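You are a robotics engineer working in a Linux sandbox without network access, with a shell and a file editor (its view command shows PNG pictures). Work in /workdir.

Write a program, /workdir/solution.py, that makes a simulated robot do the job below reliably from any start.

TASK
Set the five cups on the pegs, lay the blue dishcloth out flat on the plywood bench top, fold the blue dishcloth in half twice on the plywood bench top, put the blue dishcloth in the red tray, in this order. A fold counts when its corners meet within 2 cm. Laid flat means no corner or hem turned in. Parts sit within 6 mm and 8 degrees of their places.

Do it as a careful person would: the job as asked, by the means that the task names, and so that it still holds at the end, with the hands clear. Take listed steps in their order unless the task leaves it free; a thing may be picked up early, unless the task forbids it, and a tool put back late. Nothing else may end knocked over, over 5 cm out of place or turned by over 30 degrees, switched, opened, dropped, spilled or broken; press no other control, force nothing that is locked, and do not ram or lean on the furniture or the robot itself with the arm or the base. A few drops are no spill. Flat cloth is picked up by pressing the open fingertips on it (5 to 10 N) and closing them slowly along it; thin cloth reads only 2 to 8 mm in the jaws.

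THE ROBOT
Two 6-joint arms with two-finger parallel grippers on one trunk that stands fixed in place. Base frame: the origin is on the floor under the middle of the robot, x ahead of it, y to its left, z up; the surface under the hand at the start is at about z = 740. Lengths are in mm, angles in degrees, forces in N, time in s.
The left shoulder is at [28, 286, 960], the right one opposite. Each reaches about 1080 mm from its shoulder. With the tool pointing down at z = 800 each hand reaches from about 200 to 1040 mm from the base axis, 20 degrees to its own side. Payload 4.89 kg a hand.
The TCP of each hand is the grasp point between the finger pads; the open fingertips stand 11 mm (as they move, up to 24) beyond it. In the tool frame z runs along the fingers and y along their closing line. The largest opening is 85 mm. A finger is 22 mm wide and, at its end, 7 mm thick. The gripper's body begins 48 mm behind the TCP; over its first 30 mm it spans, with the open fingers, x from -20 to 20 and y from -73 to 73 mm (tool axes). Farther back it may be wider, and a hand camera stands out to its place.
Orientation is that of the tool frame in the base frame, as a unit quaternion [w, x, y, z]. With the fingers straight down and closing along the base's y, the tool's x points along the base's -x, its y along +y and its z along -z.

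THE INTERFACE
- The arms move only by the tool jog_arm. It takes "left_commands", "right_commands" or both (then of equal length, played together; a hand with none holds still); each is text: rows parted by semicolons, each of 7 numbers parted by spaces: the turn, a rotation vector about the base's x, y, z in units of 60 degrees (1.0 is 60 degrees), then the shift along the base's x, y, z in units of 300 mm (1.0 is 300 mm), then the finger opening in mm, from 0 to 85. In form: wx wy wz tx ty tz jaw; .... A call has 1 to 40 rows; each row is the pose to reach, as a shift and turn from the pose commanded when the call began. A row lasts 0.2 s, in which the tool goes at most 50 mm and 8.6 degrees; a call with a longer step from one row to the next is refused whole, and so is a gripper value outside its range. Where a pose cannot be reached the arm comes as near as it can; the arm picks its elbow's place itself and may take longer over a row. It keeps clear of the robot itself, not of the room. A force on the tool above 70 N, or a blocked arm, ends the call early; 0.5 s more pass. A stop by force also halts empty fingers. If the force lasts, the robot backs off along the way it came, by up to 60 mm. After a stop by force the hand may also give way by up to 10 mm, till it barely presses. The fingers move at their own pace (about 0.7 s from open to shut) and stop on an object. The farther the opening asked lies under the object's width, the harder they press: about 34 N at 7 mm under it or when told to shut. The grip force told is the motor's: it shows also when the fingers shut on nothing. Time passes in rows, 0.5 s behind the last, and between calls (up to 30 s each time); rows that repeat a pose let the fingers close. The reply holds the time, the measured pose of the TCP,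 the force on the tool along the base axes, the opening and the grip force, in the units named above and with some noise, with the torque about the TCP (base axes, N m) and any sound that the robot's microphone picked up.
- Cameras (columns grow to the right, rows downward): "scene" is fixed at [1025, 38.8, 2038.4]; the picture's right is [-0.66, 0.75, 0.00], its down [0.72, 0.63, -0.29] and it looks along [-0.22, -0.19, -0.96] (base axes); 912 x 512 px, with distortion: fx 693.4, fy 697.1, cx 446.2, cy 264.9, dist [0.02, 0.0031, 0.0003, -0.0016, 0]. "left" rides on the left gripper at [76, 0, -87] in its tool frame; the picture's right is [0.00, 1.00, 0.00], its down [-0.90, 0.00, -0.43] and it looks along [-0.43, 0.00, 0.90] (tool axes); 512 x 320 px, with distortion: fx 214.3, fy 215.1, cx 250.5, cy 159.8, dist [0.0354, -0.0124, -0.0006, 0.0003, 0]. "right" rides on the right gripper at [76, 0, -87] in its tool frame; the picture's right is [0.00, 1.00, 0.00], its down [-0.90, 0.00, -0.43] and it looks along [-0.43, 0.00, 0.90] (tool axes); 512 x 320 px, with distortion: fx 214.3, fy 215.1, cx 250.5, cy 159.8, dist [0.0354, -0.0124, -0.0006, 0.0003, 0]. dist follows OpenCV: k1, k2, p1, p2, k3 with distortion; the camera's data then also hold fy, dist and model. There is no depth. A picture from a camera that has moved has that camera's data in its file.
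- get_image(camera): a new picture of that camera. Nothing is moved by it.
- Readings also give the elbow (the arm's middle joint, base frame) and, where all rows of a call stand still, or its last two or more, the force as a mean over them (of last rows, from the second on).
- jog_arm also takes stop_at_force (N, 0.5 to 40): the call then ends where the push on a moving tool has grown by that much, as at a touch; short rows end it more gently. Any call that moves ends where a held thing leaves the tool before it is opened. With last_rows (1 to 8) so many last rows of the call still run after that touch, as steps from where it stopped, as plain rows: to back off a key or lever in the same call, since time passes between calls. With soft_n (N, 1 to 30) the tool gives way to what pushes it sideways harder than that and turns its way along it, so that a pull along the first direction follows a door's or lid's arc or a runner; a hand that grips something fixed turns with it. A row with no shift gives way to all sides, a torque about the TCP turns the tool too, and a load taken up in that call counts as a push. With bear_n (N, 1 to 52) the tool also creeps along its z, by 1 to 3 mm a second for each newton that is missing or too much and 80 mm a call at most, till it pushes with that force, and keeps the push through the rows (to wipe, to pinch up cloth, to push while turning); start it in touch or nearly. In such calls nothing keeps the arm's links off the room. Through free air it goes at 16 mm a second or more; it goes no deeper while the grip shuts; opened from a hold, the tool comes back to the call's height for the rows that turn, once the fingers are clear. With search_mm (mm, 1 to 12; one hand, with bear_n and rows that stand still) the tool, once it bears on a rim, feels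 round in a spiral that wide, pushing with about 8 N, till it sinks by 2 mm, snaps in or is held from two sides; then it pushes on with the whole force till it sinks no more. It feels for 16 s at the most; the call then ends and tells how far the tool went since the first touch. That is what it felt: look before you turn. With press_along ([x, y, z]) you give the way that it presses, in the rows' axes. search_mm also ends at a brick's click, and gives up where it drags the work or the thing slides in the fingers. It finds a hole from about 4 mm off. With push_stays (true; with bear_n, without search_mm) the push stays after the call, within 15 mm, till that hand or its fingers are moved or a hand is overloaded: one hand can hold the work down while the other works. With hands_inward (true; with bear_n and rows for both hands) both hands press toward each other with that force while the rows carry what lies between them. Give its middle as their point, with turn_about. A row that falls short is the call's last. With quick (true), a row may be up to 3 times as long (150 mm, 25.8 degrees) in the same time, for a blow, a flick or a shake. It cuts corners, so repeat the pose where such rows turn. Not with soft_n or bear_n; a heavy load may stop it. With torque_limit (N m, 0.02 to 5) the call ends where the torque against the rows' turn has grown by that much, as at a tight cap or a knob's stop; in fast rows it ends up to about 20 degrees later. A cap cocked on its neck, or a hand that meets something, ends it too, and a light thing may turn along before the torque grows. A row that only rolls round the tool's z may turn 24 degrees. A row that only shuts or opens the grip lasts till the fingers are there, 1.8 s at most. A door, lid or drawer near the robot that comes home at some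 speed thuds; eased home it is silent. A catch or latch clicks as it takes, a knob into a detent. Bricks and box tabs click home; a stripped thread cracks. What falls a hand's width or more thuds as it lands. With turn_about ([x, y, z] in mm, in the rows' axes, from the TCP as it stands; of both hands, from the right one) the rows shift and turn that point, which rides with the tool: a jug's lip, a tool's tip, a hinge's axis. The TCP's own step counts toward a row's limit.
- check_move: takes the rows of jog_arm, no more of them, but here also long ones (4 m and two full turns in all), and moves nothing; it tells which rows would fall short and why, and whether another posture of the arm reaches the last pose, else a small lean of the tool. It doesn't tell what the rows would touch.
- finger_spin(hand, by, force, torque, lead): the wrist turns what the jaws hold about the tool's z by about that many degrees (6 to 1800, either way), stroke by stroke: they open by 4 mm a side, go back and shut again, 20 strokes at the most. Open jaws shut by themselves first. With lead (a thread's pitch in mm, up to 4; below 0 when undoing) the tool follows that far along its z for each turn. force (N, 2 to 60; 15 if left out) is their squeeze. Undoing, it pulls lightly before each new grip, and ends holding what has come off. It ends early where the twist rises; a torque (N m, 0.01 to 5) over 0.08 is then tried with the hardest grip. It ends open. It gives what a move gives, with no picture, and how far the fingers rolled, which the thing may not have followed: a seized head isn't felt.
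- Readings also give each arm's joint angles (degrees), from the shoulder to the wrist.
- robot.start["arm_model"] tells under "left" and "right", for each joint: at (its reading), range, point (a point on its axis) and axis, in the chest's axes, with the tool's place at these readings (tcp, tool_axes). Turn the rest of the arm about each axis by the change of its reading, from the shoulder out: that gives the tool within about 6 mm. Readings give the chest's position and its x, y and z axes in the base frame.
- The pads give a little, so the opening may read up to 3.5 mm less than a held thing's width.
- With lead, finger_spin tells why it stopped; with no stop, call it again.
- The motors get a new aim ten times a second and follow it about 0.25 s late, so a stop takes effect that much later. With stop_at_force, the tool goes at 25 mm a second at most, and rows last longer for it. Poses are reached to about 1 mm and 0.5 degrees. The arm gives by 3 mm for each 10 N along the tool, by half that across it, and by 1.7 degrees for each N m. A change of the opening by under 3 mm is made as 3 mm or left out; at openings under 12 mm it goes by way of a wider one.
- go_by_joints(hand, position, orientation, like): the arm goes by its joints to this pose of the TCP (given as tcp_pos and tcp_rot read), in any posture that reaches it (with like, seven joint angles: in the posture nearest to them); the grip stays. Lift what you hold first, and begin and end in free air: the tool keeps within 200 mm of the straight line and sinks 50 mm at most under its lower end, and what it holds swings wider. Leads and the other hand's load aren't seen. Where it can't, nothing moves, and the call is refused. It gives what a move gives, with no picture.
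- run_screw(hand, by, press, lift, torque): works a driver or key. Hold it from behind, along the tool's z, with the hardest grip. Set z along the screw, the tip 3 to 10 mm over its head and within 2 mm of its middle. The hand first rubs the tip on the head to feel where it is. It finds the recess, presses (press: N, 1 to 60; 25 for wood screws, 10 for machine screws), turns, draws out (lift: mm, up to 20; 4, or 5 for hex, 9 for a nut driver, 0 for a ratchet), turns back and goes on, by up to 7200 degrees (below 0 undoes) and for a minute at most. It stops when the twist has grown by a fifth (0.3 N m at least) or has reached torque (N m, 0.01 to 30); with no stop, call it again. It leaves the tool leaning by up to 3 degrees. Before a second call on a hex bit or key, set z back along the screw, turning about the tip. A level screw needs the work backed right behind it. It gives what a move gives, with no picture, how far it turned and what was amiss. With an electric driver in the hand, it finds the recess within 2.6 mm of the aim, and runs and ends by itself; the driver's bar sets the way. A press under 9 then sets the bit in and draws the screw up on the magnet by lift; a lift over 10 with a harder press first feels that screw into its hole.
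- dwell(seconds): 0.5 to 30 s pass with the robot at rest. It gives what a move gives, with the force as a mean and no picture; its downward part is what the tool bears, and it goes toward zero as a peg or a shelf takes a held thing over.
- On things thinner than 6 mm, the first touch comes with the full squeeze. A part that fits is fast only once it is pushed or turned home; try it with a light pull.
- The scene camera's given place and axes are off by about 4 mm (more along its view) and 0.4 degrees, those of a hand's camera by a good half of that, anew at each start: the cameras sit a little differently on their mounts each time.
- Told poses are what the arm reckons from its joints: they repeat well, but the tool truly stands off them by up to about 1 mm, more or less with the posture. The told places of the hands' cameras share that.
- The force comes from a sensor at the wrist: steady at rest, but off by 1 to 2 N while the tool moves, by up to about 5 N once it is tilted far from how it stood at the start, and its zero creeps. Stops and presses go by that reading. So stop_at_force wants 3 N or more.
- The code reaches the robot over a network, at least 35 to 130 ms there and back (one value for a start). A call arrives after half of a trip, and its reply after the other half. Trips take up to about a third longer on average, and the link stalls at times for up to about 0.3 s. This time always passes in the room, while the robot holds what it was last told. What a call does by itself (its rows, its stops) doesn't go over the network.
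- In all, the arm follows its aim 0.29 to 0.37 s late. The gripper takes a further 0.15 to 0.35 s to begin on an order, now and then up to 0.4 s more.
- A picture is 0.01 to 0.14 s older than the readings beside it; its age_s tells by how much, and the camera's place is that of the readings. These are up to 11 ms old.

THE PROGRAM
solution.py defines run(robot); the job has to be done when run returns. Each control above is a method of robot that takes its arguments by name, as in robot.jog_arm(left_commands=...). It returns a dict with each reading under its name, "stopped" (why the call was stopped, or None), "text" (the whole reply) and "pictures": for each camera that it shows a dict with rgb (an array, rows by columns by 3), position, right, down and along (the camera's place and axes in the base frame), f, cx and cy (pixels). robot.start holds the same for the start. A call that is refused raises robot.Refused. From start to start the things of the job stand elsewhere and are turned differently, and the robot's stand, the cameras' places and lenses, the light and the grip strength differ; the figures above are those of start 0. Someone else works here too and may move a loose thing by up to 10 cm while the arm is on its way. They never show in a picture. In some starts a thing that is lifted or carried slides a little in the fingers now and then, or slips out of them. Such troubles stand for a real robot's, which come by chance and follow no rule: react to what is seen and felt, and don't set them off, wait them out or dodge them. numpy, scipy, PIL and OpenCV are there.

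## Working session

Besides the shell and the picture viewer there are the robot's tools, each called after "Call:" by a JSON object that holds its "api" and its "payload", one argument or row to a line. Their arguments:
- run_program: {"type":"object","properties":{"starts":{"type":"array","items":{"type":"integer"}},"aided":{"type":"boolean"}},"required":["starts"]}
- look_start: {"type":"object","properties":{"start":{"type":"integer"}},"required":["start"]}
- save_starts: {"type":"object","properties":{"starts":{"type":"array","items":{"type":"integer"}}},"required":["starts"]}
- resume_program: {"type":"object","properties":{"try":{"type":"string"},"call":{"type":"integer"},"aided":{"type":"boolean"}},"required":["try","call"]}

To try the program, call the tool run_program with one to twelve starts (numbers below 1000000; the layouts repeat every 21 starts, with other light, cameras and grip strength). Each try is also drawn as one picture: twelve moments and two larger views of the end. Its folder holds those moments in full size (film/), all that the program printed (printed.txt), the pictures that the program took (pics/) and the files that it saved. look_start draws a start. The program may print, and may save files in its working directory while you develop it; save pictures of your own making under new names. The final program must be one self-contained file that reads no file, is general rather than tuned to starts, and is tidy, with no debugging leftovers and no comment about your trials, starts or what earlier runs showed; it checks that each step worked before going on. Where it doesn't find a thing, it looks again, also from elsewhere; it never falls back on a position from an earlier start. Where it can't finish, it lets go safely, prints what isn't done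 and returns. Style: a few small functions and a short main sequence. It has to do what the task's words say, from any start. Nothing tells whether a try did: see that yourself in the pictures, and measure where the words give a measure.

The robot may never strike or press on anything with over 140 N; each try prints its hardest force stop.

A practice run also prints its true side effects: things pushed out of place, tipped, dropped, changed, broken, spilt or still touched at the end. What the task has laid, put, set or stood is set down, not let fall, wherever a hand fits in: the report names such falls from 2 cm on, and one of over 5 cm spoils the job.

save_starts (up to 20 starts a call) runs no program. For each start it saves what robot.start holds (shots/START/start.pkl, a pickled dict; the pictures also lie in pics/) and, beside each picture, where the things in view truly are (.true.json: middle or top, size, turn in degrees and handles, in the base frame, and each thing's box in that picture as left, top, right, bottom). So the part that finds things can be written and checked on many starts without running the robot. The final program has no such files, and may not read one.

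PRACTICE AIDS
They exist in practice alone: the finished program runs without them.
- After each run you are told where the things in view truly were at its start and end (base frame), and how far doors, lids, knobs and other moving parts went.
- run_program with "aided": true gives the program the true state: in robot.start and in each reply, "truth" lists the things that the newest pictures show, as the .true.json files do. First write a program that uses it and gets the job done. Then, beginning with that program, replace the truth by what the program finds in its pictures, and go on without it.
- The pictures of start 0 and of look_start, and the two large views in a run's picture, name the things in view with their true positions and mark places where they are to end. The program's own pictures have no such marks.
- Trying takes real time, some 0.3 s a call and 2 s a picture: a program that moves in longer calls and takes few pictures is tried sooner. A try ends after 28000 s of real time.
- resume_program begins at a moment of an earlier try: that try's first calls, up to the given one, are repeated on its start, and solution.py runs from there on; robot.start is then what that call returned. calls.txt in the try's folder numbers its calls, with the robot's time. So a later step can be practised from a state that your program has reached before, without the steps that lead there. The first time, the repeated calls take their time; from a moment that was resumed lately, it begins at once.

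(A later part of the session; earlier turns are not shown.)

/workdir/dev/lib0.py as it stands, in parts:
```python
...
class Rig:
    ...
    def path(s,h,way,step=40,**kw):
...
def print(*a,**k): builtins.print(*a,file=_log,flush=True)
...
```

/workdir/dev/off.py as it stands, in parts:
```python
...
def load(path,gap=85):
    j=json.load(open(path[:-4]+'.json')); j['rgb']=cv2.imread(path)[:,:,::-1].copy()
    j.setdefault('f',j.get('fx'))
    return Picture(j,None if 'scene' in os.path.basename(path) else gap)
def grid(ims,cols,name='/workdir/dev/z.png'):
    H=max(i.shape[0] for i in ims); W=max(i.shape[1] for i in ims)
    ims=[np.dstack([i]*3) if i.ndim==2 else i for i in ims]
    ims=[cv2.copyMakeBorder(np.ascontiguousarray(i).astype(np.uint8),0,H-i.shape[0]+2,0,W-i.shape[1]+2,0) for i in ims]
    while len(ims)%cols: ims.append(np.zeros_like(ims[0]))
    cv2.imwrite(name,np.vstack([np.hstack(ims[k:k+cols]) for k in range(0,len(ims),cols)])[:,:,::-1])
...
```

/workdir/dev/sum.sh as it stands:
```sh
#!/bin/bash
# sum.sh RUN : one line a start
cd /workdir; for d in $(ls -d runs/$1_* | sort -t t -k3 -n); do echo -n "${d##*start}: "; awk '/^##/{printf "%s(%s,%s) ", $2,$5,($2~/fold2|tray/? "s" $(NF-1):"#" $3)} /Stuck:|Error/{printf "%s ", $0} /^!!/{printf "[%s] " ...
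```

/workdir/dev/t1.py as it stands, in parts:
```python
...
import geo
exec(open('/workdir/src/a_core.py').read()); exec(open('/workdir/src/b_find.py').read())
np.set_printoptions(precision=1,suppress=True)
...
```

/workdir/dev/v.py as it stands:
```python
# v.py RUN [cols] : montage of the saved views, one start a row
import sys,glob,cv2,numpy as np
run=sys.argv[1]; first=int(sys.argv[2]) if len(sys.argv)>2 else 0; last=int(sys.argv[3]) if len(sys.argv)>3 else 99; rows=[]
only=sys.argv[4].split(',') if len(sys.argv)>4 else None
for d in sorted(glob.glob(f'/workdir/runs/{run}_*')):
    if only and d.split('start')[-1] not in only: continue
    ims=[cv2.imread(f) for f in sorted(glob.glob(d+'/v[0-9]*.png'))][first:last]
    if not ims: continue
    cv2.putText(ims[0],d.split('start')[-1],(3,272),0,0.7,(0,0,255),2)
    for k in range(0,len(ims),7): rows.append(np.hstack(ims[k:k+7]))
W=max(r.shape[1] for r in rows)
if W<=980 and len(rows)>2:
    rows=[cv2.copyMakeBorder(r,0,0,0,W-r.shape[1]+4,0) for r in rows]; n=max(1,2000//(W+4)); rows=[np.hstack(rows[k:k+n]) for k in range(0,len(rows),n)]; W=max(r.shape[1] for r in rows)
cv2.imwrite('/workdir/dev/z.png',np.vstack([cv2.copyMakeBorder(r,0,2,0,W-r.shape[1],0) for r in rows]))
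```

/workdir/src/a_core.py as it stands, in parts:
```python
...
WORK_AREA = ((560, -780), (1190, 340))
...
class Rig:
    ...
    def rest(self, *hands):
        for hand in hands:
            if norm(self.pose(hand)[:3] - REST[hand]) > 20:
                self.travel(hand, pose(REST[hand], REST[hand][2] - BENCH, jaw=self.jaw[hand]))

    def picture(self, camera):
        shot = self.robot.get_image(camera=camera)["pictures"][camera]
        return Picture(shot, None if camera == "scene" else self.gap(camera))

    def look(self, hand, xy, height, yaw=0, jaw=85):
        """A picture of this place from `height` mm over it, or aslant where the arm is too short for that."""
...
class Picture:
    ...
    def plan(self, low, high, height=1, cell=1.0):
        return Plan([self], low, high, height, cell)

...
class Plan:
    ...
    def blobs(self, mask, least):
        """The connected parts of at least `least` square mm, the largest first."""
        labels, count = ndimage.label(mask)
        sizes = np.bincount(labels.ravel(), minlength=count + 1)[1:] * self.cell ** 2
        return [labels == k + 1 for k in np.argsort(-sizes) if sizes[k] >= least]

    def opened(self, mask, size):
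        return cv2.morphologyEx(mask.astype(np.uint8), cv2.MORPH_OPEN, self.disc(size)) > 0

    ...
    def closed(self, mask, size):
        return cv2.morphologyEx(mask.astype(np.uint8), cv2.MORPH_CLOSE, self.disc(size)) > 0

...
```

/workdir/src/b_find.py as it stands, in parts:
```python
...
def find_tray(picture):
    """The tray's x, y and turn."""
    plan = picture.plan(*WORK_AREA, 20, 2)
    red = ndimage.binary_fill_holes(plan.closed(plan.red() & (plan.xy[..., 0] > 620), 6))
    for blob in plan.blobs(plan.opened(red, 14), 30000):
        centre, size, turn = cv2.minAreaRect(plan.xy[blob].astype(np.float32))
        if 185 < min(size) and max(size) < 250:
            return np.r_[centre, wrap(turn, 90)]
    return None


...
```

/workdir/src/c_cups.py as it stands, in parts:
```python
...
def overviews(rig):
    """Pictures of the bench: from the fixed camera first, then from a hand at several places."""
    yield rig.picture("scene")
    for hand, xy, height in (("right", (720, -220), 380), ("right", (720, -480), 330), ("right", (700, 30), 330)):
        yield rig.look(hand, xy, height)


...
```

Call:
{"api": "run_program", "payload": {
  "starts": [1,2,3,4,6,8,9,10],
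  "aided": true
}}

```text
start 1: the program ran to its end; ended at 856 s after 384 calls; force stops 0; side effects: none; picture: runs/044_start1/film.png
truly, at the start (base frame, mm): cup drainer middle [732.0, -141.0, 761.0], turned -91.0 degrees; green dosing cup middle [632.0, -237.0, 760.0], turned 62.0 degrees; green dosing cup middle [636.0, 16.0, 760.0], turned -167.0 degrees; green dosing cup middle [619.0, -165.0, 760.0], turned -178.0 degrees; green dosing cup middle [692.0, -405.0, 760.0], turned -137.0 degrees; green dosing cup middle [652.0, -95.0, 760.0], turned 81.0 degrees; blue dishcloth middle [907.0, -357.0, 760.0], its own corners [[879.0, -286.0, 741.0], [855.0, -410.0, 754.0], [874.0, -400.0, 772.0], [1010.0, -342.0, 741.0]], 24% lying open; cloth tray top [896.0, -95.0, 744.0], turned -90.0 degrees; white squeeze bottle middle [748.0, 90.0, 778.0], turned -82.0 degrees; purple tip cap middle [663.0, 187.0, 748.0], turned 180.0 degrees; pink nozzle middle [728.0, 177.0, 757.0], turned 180.0 degrees; purple squeeze bottle middle [838.0, 90.0, 778.0], turned -101.0 degrees; black tip cap middle [663.0, 242.0, 748.0], turned 180.0 degrees; white nozzle middle [728.0, 239.0, 757.0], turned 180.0 degrees; white tip cap middle [663.0, 297.0, 748.0], turned 180.0 degrees; black nozzle middle [728.0, 301.0, 757.0], turned 180.0 degrees
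truly, at the end (base frame, mm): cup drainer middle [732.0, -141.0, 761.0], turned -91.0 degrees; green dosing cup middle [733.0, -197.0, 772.0], turned 151.0 degrees; green dosing cup middle [736.0, -32.0, 772.0], turned -78.0 degrees; green dosing cup middle [734.0, -140.0, 772.0], turned -47.0 degrees; green dosing cup middle [732.0, -251.0, 772.0], turned -47.0 degrees; green dosing cup middle [735.0, -87.0, 772.0], turned 150.0 degrees; blue dishcloth middle [889.0, -104.0, 749.0], its own corners [[825.0, -182.0, 749.0], [828.0, -173.0, 757.0], [824.0, -181.0, 757.0], [816.0, -177.0, 752.0]], 27% lying open; plywood bench top top [888.0, -337.0, 740.0], turned -90.0 degrees; cloth tray top [896.0, -95.0, 744.0], turned -90.0 degrees; black tip cap middle [663.0, 242.0, 748.0], turned 180.0 degrees; purple tip cap middle [663.0, 187.0, 748.0], turned 180.0 degrees; white nozzle middle [728.0, 239.0, 757.0], turned 180.0 degrees; pink nozzle middle [728.0, 177.0, 757.0], turned 180.0 degrees; white squeeze bottle middle [748.0, 90.0, 778.0], turned -82.0 degrees; yellow t-shirt middle [744.0, -785.0, 764.0], its own corners (two of the hem, then the upper outer ends) [[736.0, -755.0, 741.0], [725.0, -777.0, 741.0], [767.0, -834.0, 741.0], [663.0, -769.0, 747.0]], the middle of its top edge [805.0, -784.0, 750.0], 23% lying open; purple squeeze bottle middle [838.0, 90.0, 778.0], turned -101.0 degrees

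start 2: the program ran to its end; ended at 651 s after 306 calls; force stops 0; side effects: none; picture: runs/044_start2/film.png
truly, at the start (base frame, mm): cup drainer middle [714.0, -146.0, 761.0], turned -88.0 degrees; green dosing cup middle [676.0, 117.0, 760.0], turned 152.0 degrees; green dosing cup middle [634.0, -15.0, 760.0], turned 141.0 degrees; green dosing cup middle [642.0, -132.0, 760.0], turned 175.0 degrees; green dosing cup middle [637.0, -238.0, 760.0], turned -93.0 degrees; green dosing cup middle [705.0, -387.0, 760.0], turned -1.0 degrees; blue dishcloth middle [950.0, -340.0, 756.0], its own corners [[910.0, -286.0, 741.0], [892.0, -412.0, 763.0], [962.0, -446.0, 741.0], [1015.0, -217.0, 741.0]], 34% lying open; plywood bench top top [888.0, -336.0, 740.0], turned -90.0 degrees; cloth tray top [896.0, -95.0, 744.0], turned -90.0 degrees; white squeeze bottle middle [748.0, 90.0, 778.0], turned -82.0 degrees; purple tip cap middle [663.0, 187.0, 748.0], turned -180.0 degrees; pink nozzle middle [728.0, 177.0, 757.0], turned -180.0 degrees; black tip cap middle [663.0, 242.0, 748.0], turned -180.0 degrees; white nozzle middle [728.0, 239.0, 757.0], turned 180.0 degrees; purple squeeze bottle middle [838.0, 90.0, 778.0], turned -101.0 degrees; white tip cap middle [663.0, 297.0, 748.0], turned -180.0 degrees
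truly, at the end (base frame, mm): cup drainer middle [713.0, -146.0, 761.0], turned -88.0 degrees; green dosing cup middle [712.0, -201.0, 772.0], turned -119.0 degrees; green dosing cup middle [707.0, -35.0, 772.0], turned -133.0 degrees; green dosing cup middle [710.0, -91.0, 772.0], turned -93.0 degrees; green dosing cup middle [711.0, -145.0, 772.0], turned -2.0 degrees; green dosing cup middle [714.0, -256.0, 772.0], turned 90.0 degrees; blue dishcloth middle [892.0, -88.0, 750.0], its own corners [[830.0, -154.0, 754.0], [829.0, -156.0, 752.0], [809.0, -160.0, 745.0], [825.0, -156.0, 749.0]], 27% lying open; plywood bench top top [888.0, -336.0, 740.0], turned -90.0 degrees; cloth tray top [896.0, -95.0, 744.0], turned -90.0 degrees; black tip cap middle [663.0, 242.0, 748.0], turned -180.0 degrees; purple tip cap middle [663.0, 187.0, 748.0], turned -180.0 degrees; white tip cap middle [663.0, 297.0, 748.0], turned -180.0 degrees; pink tip cap middle [663.0, 352.0, 748.0], turned -180.0 degrees; white nozzle middle [728.0, 239.0, 757.0], turned 180.0 degrees; pink nozzle middle [728.0, 177.0, 757.0], turned -180.0 degrees; black nozzle middle [728.0, 301.0, 757.0], turned 180.0 degrees

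start 3: the program ran to its end; ended at 566 s after 258 calls; force stops 0; side effects: none; picture: runs/044_start3/film.png
truly, at the start (base frame, mm): cup drainer middle [716.0, -174.0, 761.0], turned -89.0 degrees; green dosing cup middle [618.0, -107.0, 760.0], turned -83.0 degrees; green dosing cup middle [643.0, -15.0, 760.0], turned -84.0 degrees; green dosing cup middle [643.0, -192.0, 760.0], turned 169.0 degrees; green dosing cup middle [690.0, -500.0, 760.0], turned -122.0 degrees; green dosing cup middle [615.0, -288.0, 760.0], turned -71.0 degrees; blue dishcloth middle [902.0, -394.0, 757.0], its own corners [[843.0, -327.0, 741.0], [847.0, -463.0, 755.0], [915.0, -522.0, 741.0], [990.0, -342.0, 741.0]], 32% lying open; plywood bench top top [888.0, -386.0, 740.0], turned -90.0 degrees; cloth tray top [896.0, -145.0, 744.0], turned -90.0 degrees; white squeeze bottle middle [748.0, 40.0, 778.0], turned -82.0 degrees; purple tip cap middle [663.0, 137.0, 748.0], turned -180.0 degrees; pink nozzle middle [728.0, 127.0, 757.0], turned -180.0 degrees; black tip cap middle [663.0, 192.0, 748.0], turned -180.0 degrees; white nozzle middle [728.0, 189.0, 757.0], turned 180.0 degrees; white tip cap middle [663.0, 247.0, 748.0], turned -180.0 degrees; purple squeeze bottle middle [838.0, 40.0, 778.0], turned -101.0 degrees
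truly, at the end (base frame, mm): cup drainer middle [716.0, -174.0, 761.0], turned -89.0 degrees; green dosing cup middle [716.0, -119.0, 772.0], turned 10.0 degrees; green dosing cup middle [713.0, -64.0, 772.0], turned 8.0 degrees; green dosing cup middle [715.0, -176.0, 772.0], turned -102.0 degrees; green dosing cup middle [718.0, -285.0, 772.0], turned -32.0 degrees; green dosing cup middle [718.0, -231.0, 772.0], turned 18.0 degrees; blue dishcloth middle [683.0, -484.0, 745.0], its own corners [[643.0, -336.0, 743.0], [675.0, -620.0, 741.0], [639.0, -632.0, 750.0], [629.0, -340.0, 751.0]], 44% lying open; plywood bench top top [888.0, -386.0, 740.0], turned -90.0 degrees; cloth tray top [896.0, -145.0, 744.0], turned -90.0 degrees; yellow t-shirt middle [744.0, -835.0, 764.0], its own corners (two of the hem, then the upper outer ends) [[737.0, -805.0, 741.0], [725.0, -827.0, 741.0], [768.0, -884.0, 741.0], [664.0, -818.0, 747.0]], the middle of its top edge [805.0, -834.0, 750.0], 23% lying open; white tip cap middle [663.0, 247.0, 748.0], turned -180.0 degrees; black tip cap middle [663.0, 192.0, 748.0], turned -180.0 degrees; pink tip cap middle [663.0, 302.0, 748.0], turned -180.0 degrees; purple tip cap middle [663.0, 137.0, 748.0], turned -180.0 degrees; black nozzle middle [728.0, 251.0, 757.0], turned 180.0 degrees; white nozzle middle [728.0, 189.0, 757.0], turned 180.0 degrees

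start 4: the program ran to its end; ended at 134 s after 72 calls; force stops 0; side effects: none; picture: runs/044_start4/film.png
truly, at the start (base frame, mm): cup drainer middle [718.0, -106.0, 761.0], turned -90.0 degrees; green dosing cup middle [689.0, 96.0, 760.0], turned 87.0 degrees; green dosing cup middle [638.0, -96.0, 760.0], turned -94.0 degrees; green dosing cup middle [619.0, -10.0, 760.0], turned 152.0 degrees; green dosing cup middle [650.0, -184.0, 760.0], turned -176.0 degrees; green dosing cup middle [648.0, -367.0, 760.0], turned 86.0 degrees; blue dishcloth middle [888.0, -305.0, 758.0], its own corners [[865.0, -251.0, 741.0], [816.0, -388.0, 742.0], [846.0, -371.0, 742.0], [993.0, -279.0, 741.0]], 29% lying open; plywood bench top top [888.0, -337.0, 740.0], turned -90.0 degrees; cloth tray top [896.0, -95.0, 744.0], turned -90.0 degrees; purple tip cap middle [663.0, 187.0, 748.0], turned 180.0 degrees; white squeeze bottle middle [748.0, 90.0, 778.0], turned -82.0 degrees; black tip cap middle [663.0, 242.0, 748.0], turned 180.0 degrees; pink nozzle middle [728.0, 177.0, 757.0], turned 180.0 degrees; white nozzle middle [728.0, 239.0, 757.0], turned 180.0 degrees; white tip cap middle [663.0, 297.0, 748.0], turned 180.0 degrees; purple squeeze bottle middle [838.0, 90.0, 778.0], turned -101.0 degrees
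truly, at the end (base frame, mm): cup drainer middle [718.0, -106.0, 761.0], turned -90.0 degrees; green dosing cup middle [718.0, 4.0, 772.0], turned 176.0 degrees; green dosing cup middle [718.0, -107.0, 772.0], turned -3.0 degrees; green dosing cup middle [719.0, -52.0, 772.0], turned -118.0 degrees; green dosing cup middle [719.0, -163.0, 772.0], turned -86.0 degrees; green dosing cup middle [719.0, -218.0, 772.0], turned 176.0 degrees; blue dishcloth middle [888.0, -305.0, 758.0], its own corners [[865.0, -251.0, 741.0], [816.0, -388.0, 742.0], [846.0, -371.0, 742.0], [993.0, -279.0, 741.0]], 29% lying open; plywood bench top top [888.0, -337.0, 740.0], turned -90.0 degrees; cloth tray top [896.0, -95.0, 744.0], turned -90.0 degrees; white squeeze bottle middle [748.0, 90.0, 778.0], turned -82.0 degrees; purple squeeze bottle middle [838.0, 90.0, 778.0], turned -101.0 degrees; pink nozzle middle [728.0, 177.0, 757.0], turned 180.0 degrees; black tip cap middle [663.0, 242.0, 748.0], turned 180.0 degrees; purple tip cap middle [663.0, 187.0, 748.0], turned 180.0 degrees; white tip cap middle [663.0, 297.0, 748.0], turned 180.0 degrees; red tray middle [896.0, -95.0, 752.0], turned -90.0 degrees
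966, in run
    rig=Rig(robot); rack=set_cups(rig); lane=Lane(rig,rack); rig.rest('right'); log('lane',lane.left,'n',robot.n)
                                             ~~~~^^^^^^^^^^
  File "solution.py", line 910, in __init__
    tray = search(rig, find_tray, "tray")
  File "solution.py", line 389, in search
    raise Stuck(f"the {name} was not found")
<run_path>.Stuck: the tray was not found

start 6: the program ran to its end; ended at 153 s after 82 calls; force stops 0; side effects: none; picture: runs/044_start6/film.png
truly, at the start (base frame, mm): cup drainer middle [730.0, -128.0, 761.0], turned -86.0 degrees; green dosing cup middle [645.0, 11.0, 760.0], turned 175.0 degrees; green dosing cup middle [619.0, -70.0, 760.0], turned 177.0 degrees; green dosing cup middle [611.0, -367.0, 760.0], turned -148.0 degrees; green dosing cup middle [614.0, -153.0, 760.0], turned 132.0 degrees; green dosing cup middle [643.0, -289.0, 760.0], turned -144.0 degrees; blue dishcloth middle [845.0, -321.0, 760.0], its own corners [[820.0, -253.0, 741.0], [790.0, -352.0, 750.0], [810.0, -328.0, 780.0], [963.0, -328.0, 741.0]], 26% lying open; plywood bench top top [888.0, -336.0, 740.0], turned -90.0 degrees; cloth tray top [896.0, -95.0, 744.0], turned -90.0 degrees; white squeeze bottle middle [748.0, 90.0, 778.0], turned -82.0 degrees; purple tip cap middle [663.0, 187.0, 748.0], turned -180.0 degrees; pink nozzle middle [728.0, 177.0, 757.0], turned -180.0 degrees; purple squeeze bottle middle [838.0, 90.0, 778.0], turned -101.0 degrees; black tip cap middle [663.0, 242.0, 748.0], turned -180.0 degrees; white nozzle middle [728.0, 239.0, 757.0], turned 180.0 degrees; white tip cap middle [663.0, 297.0, 748.0], turned -180.0 degrees
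truly, at the end (base frame, mm): cup drainer middle [729.0, -128.0, 761.0], turned -86.0 degrees; green dosing cup middle [719.0, -18.0, 772.0], turned -92.0 degrees; green dosing cup middle [723.0, -72.0, 772.0], turned -119.0 degrees; green dosing cup middle [734.0, -238.0, 772.0], turned -54.0 degrees; green dosing cup middle [726.0, -128.0, 772.0], turned -133.0 degrees; green dosing cup middle [730.0, -183.0, 772.0], turned -61.0 degrees; blue dishcloth middle [845.0, -321.0, 760.0], its own corners [[820.0, -253.0, 741.0], [790.0, -352.0, 750.0], [810.0, -328.0, 780.0], [963.0, -328.0, 741.0]], 26% lying open; plywood bench top top [888.0, -336.0, 740.0], turned -90.0 degrees; cloth tray top [896.0, -95.0, 744.0], turned -90.0 degrees; white squeeze bottle middle [748.0, 90.0, 778.0], turned -82.0 degrees; purple squeeze bottle middle [838.0, 90.0, 778.0], turned -101.0 degrees; pink nozzle middle [728.0, 177.0, 757.0], turned -180.0 degrees; black tip cap middle [663.0, 242.0, 748.0], turned -180.0 degrees; purple tip cap middle [663.0, 187.0, 748.0], turned -180.0 degrees; red tray middle [896.0, -95.0, 752.0], turned -90.0 degrees; white tip cap middle [663.0, 297.0, 748.0], turned -180.0 degrees
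966, in run
    rig=Rig(robot); rack=set_cups(rig); lane=Lane(rig,rack); rig.rest('right'); log('lane',lane.left,'n',robot.n)
                                             ~~~~^^^^^^^^^^
  File "solution.py", line 910, in __init__
    tray = search(rig, find_tray, "tray")
  File "solution.py", line 389, in search
    raise Stuck(f"the {name} was not found")
<run_path>.Stuck: the tray was not found

start 8: the program ran to its end; ended at 906 s after 365 calls; force stops 0; side effects: none; picture: runs/044_start8/film.png
truly, at the start (base frame, mm): cup drainer middle [726.0, -123.0, 761.0], turned -92.0 degrees; green dosing cup middle [625.0, 111.0, 760.0], turned 136.0 degrees; green dosing cup middle [634.0, -73.0, 760.0], turned 176.0 degrees; green dosing cup middle [626.0, -328.0, 760.0], turned -110.0 degrees; green dosing cup middle [688.0, -403.0, 760.0], turned 103.0 degrees; green dosing cup middle [649.0, 14.0, 760.0], turned -111.0 degrees; blue dishcloth middle [841.0, -367.0, 761.0], its own corners [[804.0, -311.0, 741.0], [785.0, -432.0, 763.0], [799.0, -430.0, 777.0], [941.0, -324.0, 741.0]], 27% lying open; plywood bench top top [888.0, -336.0, 740.0], turned -90.0 degrees; cloth tray top [896.0, -95.0, 744.0], turned -90.0 degrees; purple tip cap middle [663.0, 187.0, 748.0], turned -180.0 degrees; white squeeze bottle middle [748.0, 90.0, 778.0], turned -82.0 degrees; black tip cap middle [663.0, 242.0, 748.0], turned -180.0 degrees; pink nozzle middle [728.0, 177.0, 757.0], turned -180.0 degrees; white nozzle middle [728.0, 239.0, 757.0], turned 180.0 degrees; white tip cap middle [663.0, 297.0, 748.0], turned -180.0 degrees; purple squeeze bottle middle [838.0, 90.0, 778.0], turned -101.0 degrees
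truly, at the end (base frame, mm): cup drainer middle [726.0, -123.0, 761.0], turned -92.0 degrees; green dosing cup middle [730.0, -13.0, 772.0], turned -137.0 degrees; green dosing cup middle [727.0, -125.0, 772.0], turned -97.0 degrees; green dosing cup middle [725.0, -179.0, 772.0], turned -20.0 degrees; green dosing cup middle [723.0, -234.0, 772.0], turned -167.0 degrees; green dosing cup middle [728.0, -69.0, 772.0], turned -21.0 degrees; blue dishcloth middle [751.0, -425.0, 744.0], its own corners [[611.0, -489.0, 745.0], [877.0, -565.0, 741.0], [902.0, -289.0, 744.0], [609.0, -285.0, 741.0]], 80% lying open; plywood bench top top [888.0, -336.0, 740.0], turned -90.0 degrees; cloth tray top [896.0, -95.0, 744.0], turned -90.0 degrees; black tip cap middle [663.0, 242.0, 748.0], turned -180.0 degrees; purple tip cap middle [663.0, 187.0, 748.0], turned -180.0 degrees; white tip cap middle [663.0, 297.0, 748.0], turned -180.0 degrees; red tray middle [896.0, -95.0, 752.0], turned -90.0 degrees; pink tip cap middle [663.0, 352.0, 748.0], turned -180.0 degrees; white nozzle middle [728.0, 239.0, 757.0], turned 180.0 degrees; pink nozzle middle [728.0, 177.0, 757.0], turned -180.0 degrees
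Traceback (most recent call last):
  File "solution.py", line 944, in run
    try: f(spy)
         ~^^^^^
  File "solution.py", line 967, in run
    cloth=spread(rig,lane,survey(rig)); S(rig,cloth,'flat')
  File "solution.py", line 750, in spread
    raise Stuck("the dishcloth would not lie flat")
<run_path>.Stuck: the dishcloth would not lie flat

start 9: the program ran to its end; ended at 922 s after 370 calls; force stops 0; side effects: none; picture: runs/044_start9/film.png
truly, at the start (base frame, mm): cup drainer middle [724.0, -110.0, 761.0], turned -84.0 degrees; green dosing cup middle [672.0, 99.0, 760.0], turned 24.0 degrees; green dosing cup middle [628.0, -147.0, 760.0], turned -166.0 degrees; green dosing cup middle [623.0, -215.0, 760.0], turned 166.0 degrees; green dosing cup middle [705.0, -452.0, 760.0], turned -85.0 degrees; green dosing cup middle [658.0, -326.0, 760.0], turned -159.0 degrees; blue dishcloth middle [904.0, -316.0, 759.0], its own corners [[858.0, -259.0, 741.0], [827.0, -387.0, 750.0], [909.0, -411.0, 741.0], [985.0, -247.0, 741.0]], 32% lying open; plywood bench top top [888.0, -336.0, 740.0], turned -90.0 degrees; cloth tray top [896.0, -95.0, 744.0], turned -90.0 degrees; purple tip cap middle [663.0, 187.0, 748.0], turned -180.0 degrees; white squeeze bottle middle [748.0, 90.0, 778.0], turned -82.0 degrees; pink nozzle middle [728.0, 177.0, 757.0], turned -180.0 degrees; black tip cap middle [663.0, 242.0, 748.0], turned -180.0 degrees; white nozzle middle [728.0, 239.0, 757.0], turned 180.0 degrees; white tip cap middle [663.0, 297.0, 748.0], turned -180.0 degrees; purple squeeze bottle middle [838.0, 90.0, 778.0], turned -101.0 degrees
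truly, at the end (base frame, mm): cup drainer middle [724.0, -110.0, 761.0], turned -84.0 degrees; green dosing cup middle [710.0, -1.0, 772.0], turned 120.0 degrees; green dosing cup middle [716.0, -55.0, 772.0], turned -121.0 degrees; green dosing cup middle [723.0, -110.0, 772.0], turned -99.0 degrees; green dosing cup middle [735.0, -220.0, 772.0], turned 12.0 degrees; green dosing cup middle [729.0, -165.0, 772.0], turned -64.0 degrees; blue dishcloth middle [756.0, -419.0, 743.0], its own corners [[616.0, -575.0, 741.0], [910.0, -552.0, 745.0], [895.0, -269.0, 741.0], [613.0, -277.0, 742.0]], 94% lying open; plywood bench top top [888.0, -336.0, 740.0], turned -90.0 degrees; cloth tray top [896.0, -95.0, 744.0], turned -90.0 degrees; black tip cap middle [663.0, 242.0, 748.0], turned -180.0 degrees; purple tip cap middle [663.0, 187.0, 748.0], turned -180.0 degrees; white tip cap middle [663.0, 297.0, 748.0], turned -180.0 degrees; pink tip cap middle [663.0, 352.0, 748.0], turned -180.0 degrees; white nozzle middle [728.0, 239.0, 757.0], turned 180.0 degrees; pink nozzle middle [728.0, 177.0, 757.0], turned -180.0 degrees; black nozzle middle [728.0, 301.0, 757.0], turned 180.0 degrees
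Traceback (most recent call last):
  File "solution.py", line 944, in run
    try: f(spy)
         ~^^^^^
  File "solution.py", line 967, in run
    cloth=spread(rig,lane,survey(rig)); S(rig,cloth,'flat')
  File "solution.py", line 750, in spread
    raise Stuck("the dishcloth would not lie flat")
<run_path>.Stuck: the dishcloth would not lie flat

start 10: the program ran to its end; ended at 138 s after 72 calls; force stops 0; side effects: none; picture: runs/044_start10/film.png
truly, at the start (base frame, mm): cup drainer middle [729.0, -74.0, 761.0], turned -90.0 degrees; green dosing cup middle [650.0, 83.0, 760.0], turned -109.0 degrees; green dosing cup middle [644.0, -39.0, 760.0], turned 168.0 degrees; green dosing cup middle [626.0, -246.0, 760.0], turned 164.0 degrees; green dosing cup middle [633.0, -117.0, 760.0], turned -5.0 degrees; green dosing cup middle [763.0, -376.0, 760.0], turned 152.0 degrees; blue dishcloth middle [848.0, -311.0, 759.0], its own corners [[803.0, -262.0, 741.0], [789.0, -399.0, 747.0], [863.0, -383.0, 744.0], [925.0, -237.0, 741.0]], 30% lying open; plywood bench top top [888.0, -286.0, 740.0], turned -90.0 degrees; cloth tray top [896.0, -45.0, 744.0], turned -90.0 degrees; purple tip cap middle [663.0, 237.0, 748.0], turned -180.0 degrees; white squeeze bottle middle [748.0, 140.0, 778.0], turned -82.0 degrees; pink nozzle middle [728.0, 227.0, 757.0], turned -180.0 degrees; black tip cap middle [663.0, 292.0, 748.0], turned -180.0 degrees; white nozzle middle [728.0, 289.0, 757.0], turned 180.0 degrees; white tip cap middle [663.0, 347.0, 748.0], turned -180.0 degrees; purple squeeze bottle middle [838.0, 140.0, 778.0], turned -101.0 degrees
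truly, at the end (base frame, mm): cup drainer middle [730.0, -74.0, 761.0], turned -90.0 degrees; green dosing cup middle [731.0, 33.0, 772.0], turned -18.0 degrees; green dosing cup middle [732.0, -20.0, 772.0], turned -134.0 degrees; green dosing cup middle [732.0, -130.0, 772.0], turned -105.0 degrees; green dosing cup middle [731.0, -78.0, 772.0], turned 84.0 degrees; green dosing cup middle [731.0, -188.0, 772.0], turned -137.0 degrees; blue dishcloth middle [848.0, -311.0, 759.0], its own corners [[803.0, -262.0, 741.0], [789.0, -399.0, 747.0], [863.0, -383.0, 744.0], [925.0, -237.0, 741.0]], 30% lying open; plywood bench top top [888.0, -286.0, 740.0], turned -90.0 degrees; cloth tray top [896.0, -45.0, 744.0], turned -90.0 degrees; white squeeze bottle middle [748.0, 140.0, 778.0], turned -82.0 degrees; purple squeeze bottle middle [838.0, 140.0, 778.0], turned -101.0 degrees; red tray middle [896.0, -45.0, 752.0], turned -90.0 degrees; purple tip cap middle [663.0, 237.0, 748.0], turned -180.0 degrees; black tip cap middle [663.0, 292.0, 748.0], turned -180.0 degrees; pink nozzle middle [728.0, 227.0, 757.0], turned -180.0 degrees; white tip cap middle [663.0, 347.0, 748.0], turned -180.0 degrees
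966, in run
    rig=Rig(robot); rack=set_cups(rig); lane=Lane(rig,rack); rig.rest('right'); log('lane',lane.left,'n',robot.n)
                                             ~~~~^^^^^^^^^^
  File "solution.py", line 910, in __init__
    tray = search(rig, find_tray, "tray")
  File "solution.py", line 389, in search
    raise Stuck(f"the {name} was not found")
<run_path>.Stuck: the tray was not found
```

```bash
cd /workdir; dev/sum.sh 044
```

```text
1: near(0.32,#97) left(0.57,#124) left(0.72,#159) left(0.92,#186) left(0.73,#210) left(0.83,#237) left(0.79,#251) flat(0.97,#278) fold1(0.51,#306) swung(0.5,#318) fold2(0.27,s13) tray(0.27,s13) t=855
2: near(0.35,#103) left(0.56,#146) left(0.79,#173) flat(0.98,#200) fold1(0.52,#228) swung(0.51,#240) fold2(0.27,s21) tray(0.27,s23) t=651
3: near(0.36,#81) left(0.54,#108) left(0.67,#135) left(0.65,#157) left(0.74,#184) flat(0.97,#227) fold1(0.44,#257) t=566
4: <run_path>.Stuck: the tray was not found t=133
6: <run_path>.Stuck: the tray was not found t=153
8: near(0.28,#83) near(0.29,#103) near(0.37,#138) near(0.36,#165) near(0.54,#192) left(0.88,#211) left(0.88,#238) left(0.83,#252) left(0.8,#281) left(0.96,#308) left(0.91,#327) left(0.9,#346) <run_path>.Stuck: the dishcloth would not lie flat t=905
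9: near(0.34,#89) left(0.5,#118) left(0.75,#145) left(0.95,#172) left(0.93,#191) near(0.46,#215) left(0.7,#242) left(0.68,#269) left(0.92,#288) left(0.89,#302) left(0.92,#324) left(0.86,#351) <run_path>.Stuck: the dishcloth would not lie flat t=921
10: <run_path>.Stuck: the tray was not found t=137
```

```bash
cd /workdir; for s in 4 6 10; do ls runs/044_start$s/pics | grep png | tail -4 | tr '\n' ' '; echo; done
cat > dev/z.py <<'E'
import sys; sys.path.insert(0,'/workdir/dev'); from off import *
ims=[]
for s in (4,6,10):
    for f in sorted(glob.glob(f'/workdir/runs/044_start{s}/pics/*.png'))[-4:]:
        p=load(f); plan=p.plan(*WORK_AREA,20,2)
        red=ndimage.binary_fill_holes(plan.closed(plan.red()&(plan.xy[...,0]>620),6))
        for blob in plan.blobs(plan.opened(red,14),3000):
            print(s,os.path.basename(f),blob.sum()*4,np.array(cv2.minAreaRect(plan.xy[blob].astype(np.float32))[1]))
        im=plan.rgb.copy(); im[plan.red()]=(255,0,255); ims.append(cv2.resize(up(im),None,fx=0.7,fy=0.7))
grid(ims,4)
E
python3 dev/z.py
```

```text
086_scene.png 088_right.png 090_right.png 093_right.png 
097_scene.png 099_right.png 101_right.png 104_right.png 
086_scene.png 088_right.png 090_right.png 093_right.png 
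4 086_scene.png 4664 [116.  50.]
4 088_right.png 29696 [222. 226.]
4 090_right.png 14828 [182.8 124.5]
4 093_right.png 19888 [ 95.9 222. ]
6 097_scene.png 28288 [220. 180.]
6 099_right.png 28788 [222. 222.]
6 101_right.png 15128 [184.5 124.7]
6 104_right.png 19864 [ 92.3 226.1]
10 086_scene.png 24096 [218. 220.]
10 088_right.png 21712 [226. 224.]
10 090_right.png 9604 [165.2  83.7]
10 093_right.png 31272 [146. 224.]
```

View /workdir/dev/z.png

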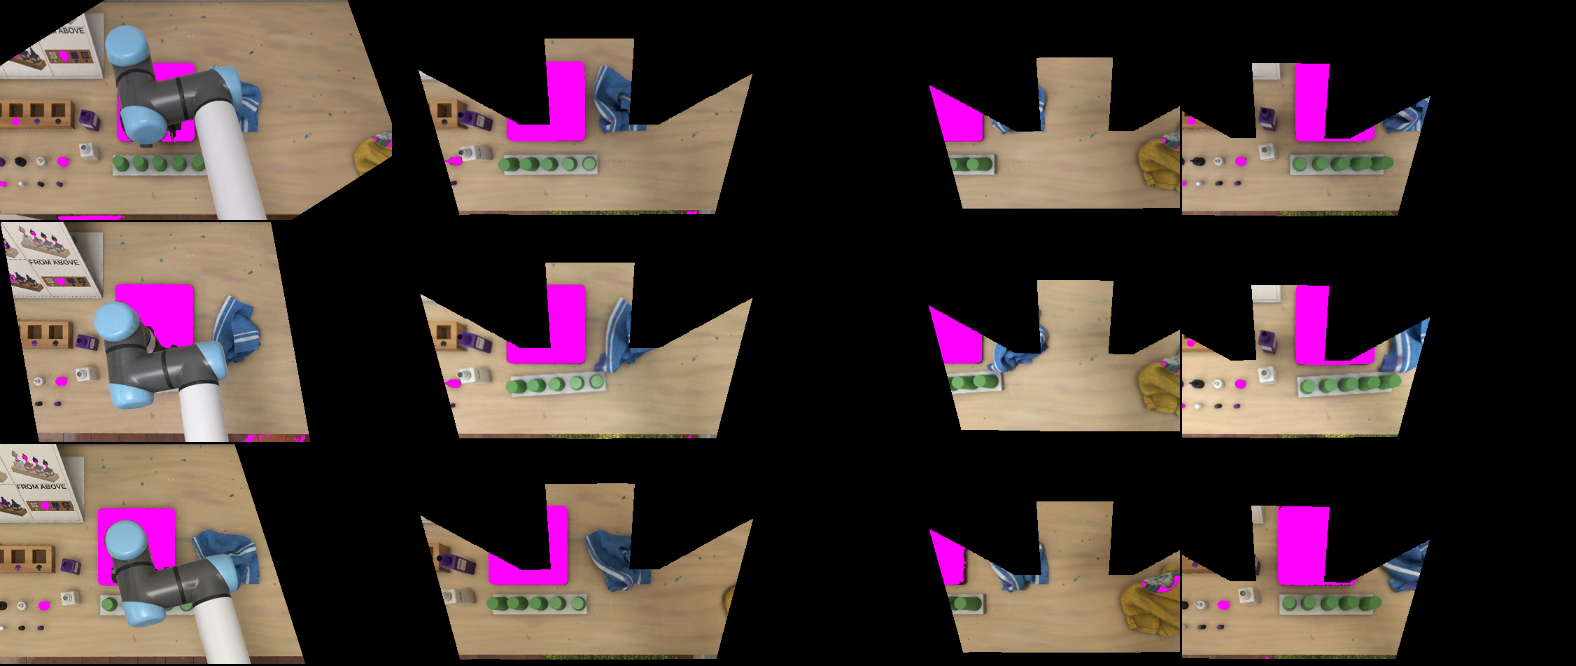

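```bash
cd /workdir; python3 - <<'E'
p='src/c_cups.py'; s=open(p).read()
s=s.replace("""    yield rig.picture("scene")
    for hand, xy, height in (("right", (720, -220), 380), ("right", (720, -480), 330), ("right", (700, 30), 330)):
        yield rig.look(hand, xy, height)
""","""    rig.rest("left", "right")
    yield rig.picture("scene")
    for xy in ((720, -220), (900, -130), (880, -450), (700, -480), (700, 30)):
        yield rig.look("right", xy, 350)
""")
open(p,'w').write(s)
p='src/b_find.py'; s=open(p).read()
s=s.replace("plan.opened(red, 14), 30000)","plan.opened(red, 14), 20000)")
open(p,'w').write(s)
E
python3 dev/v.py 044 0 14 8,9,1
```

```text
(no output)
```

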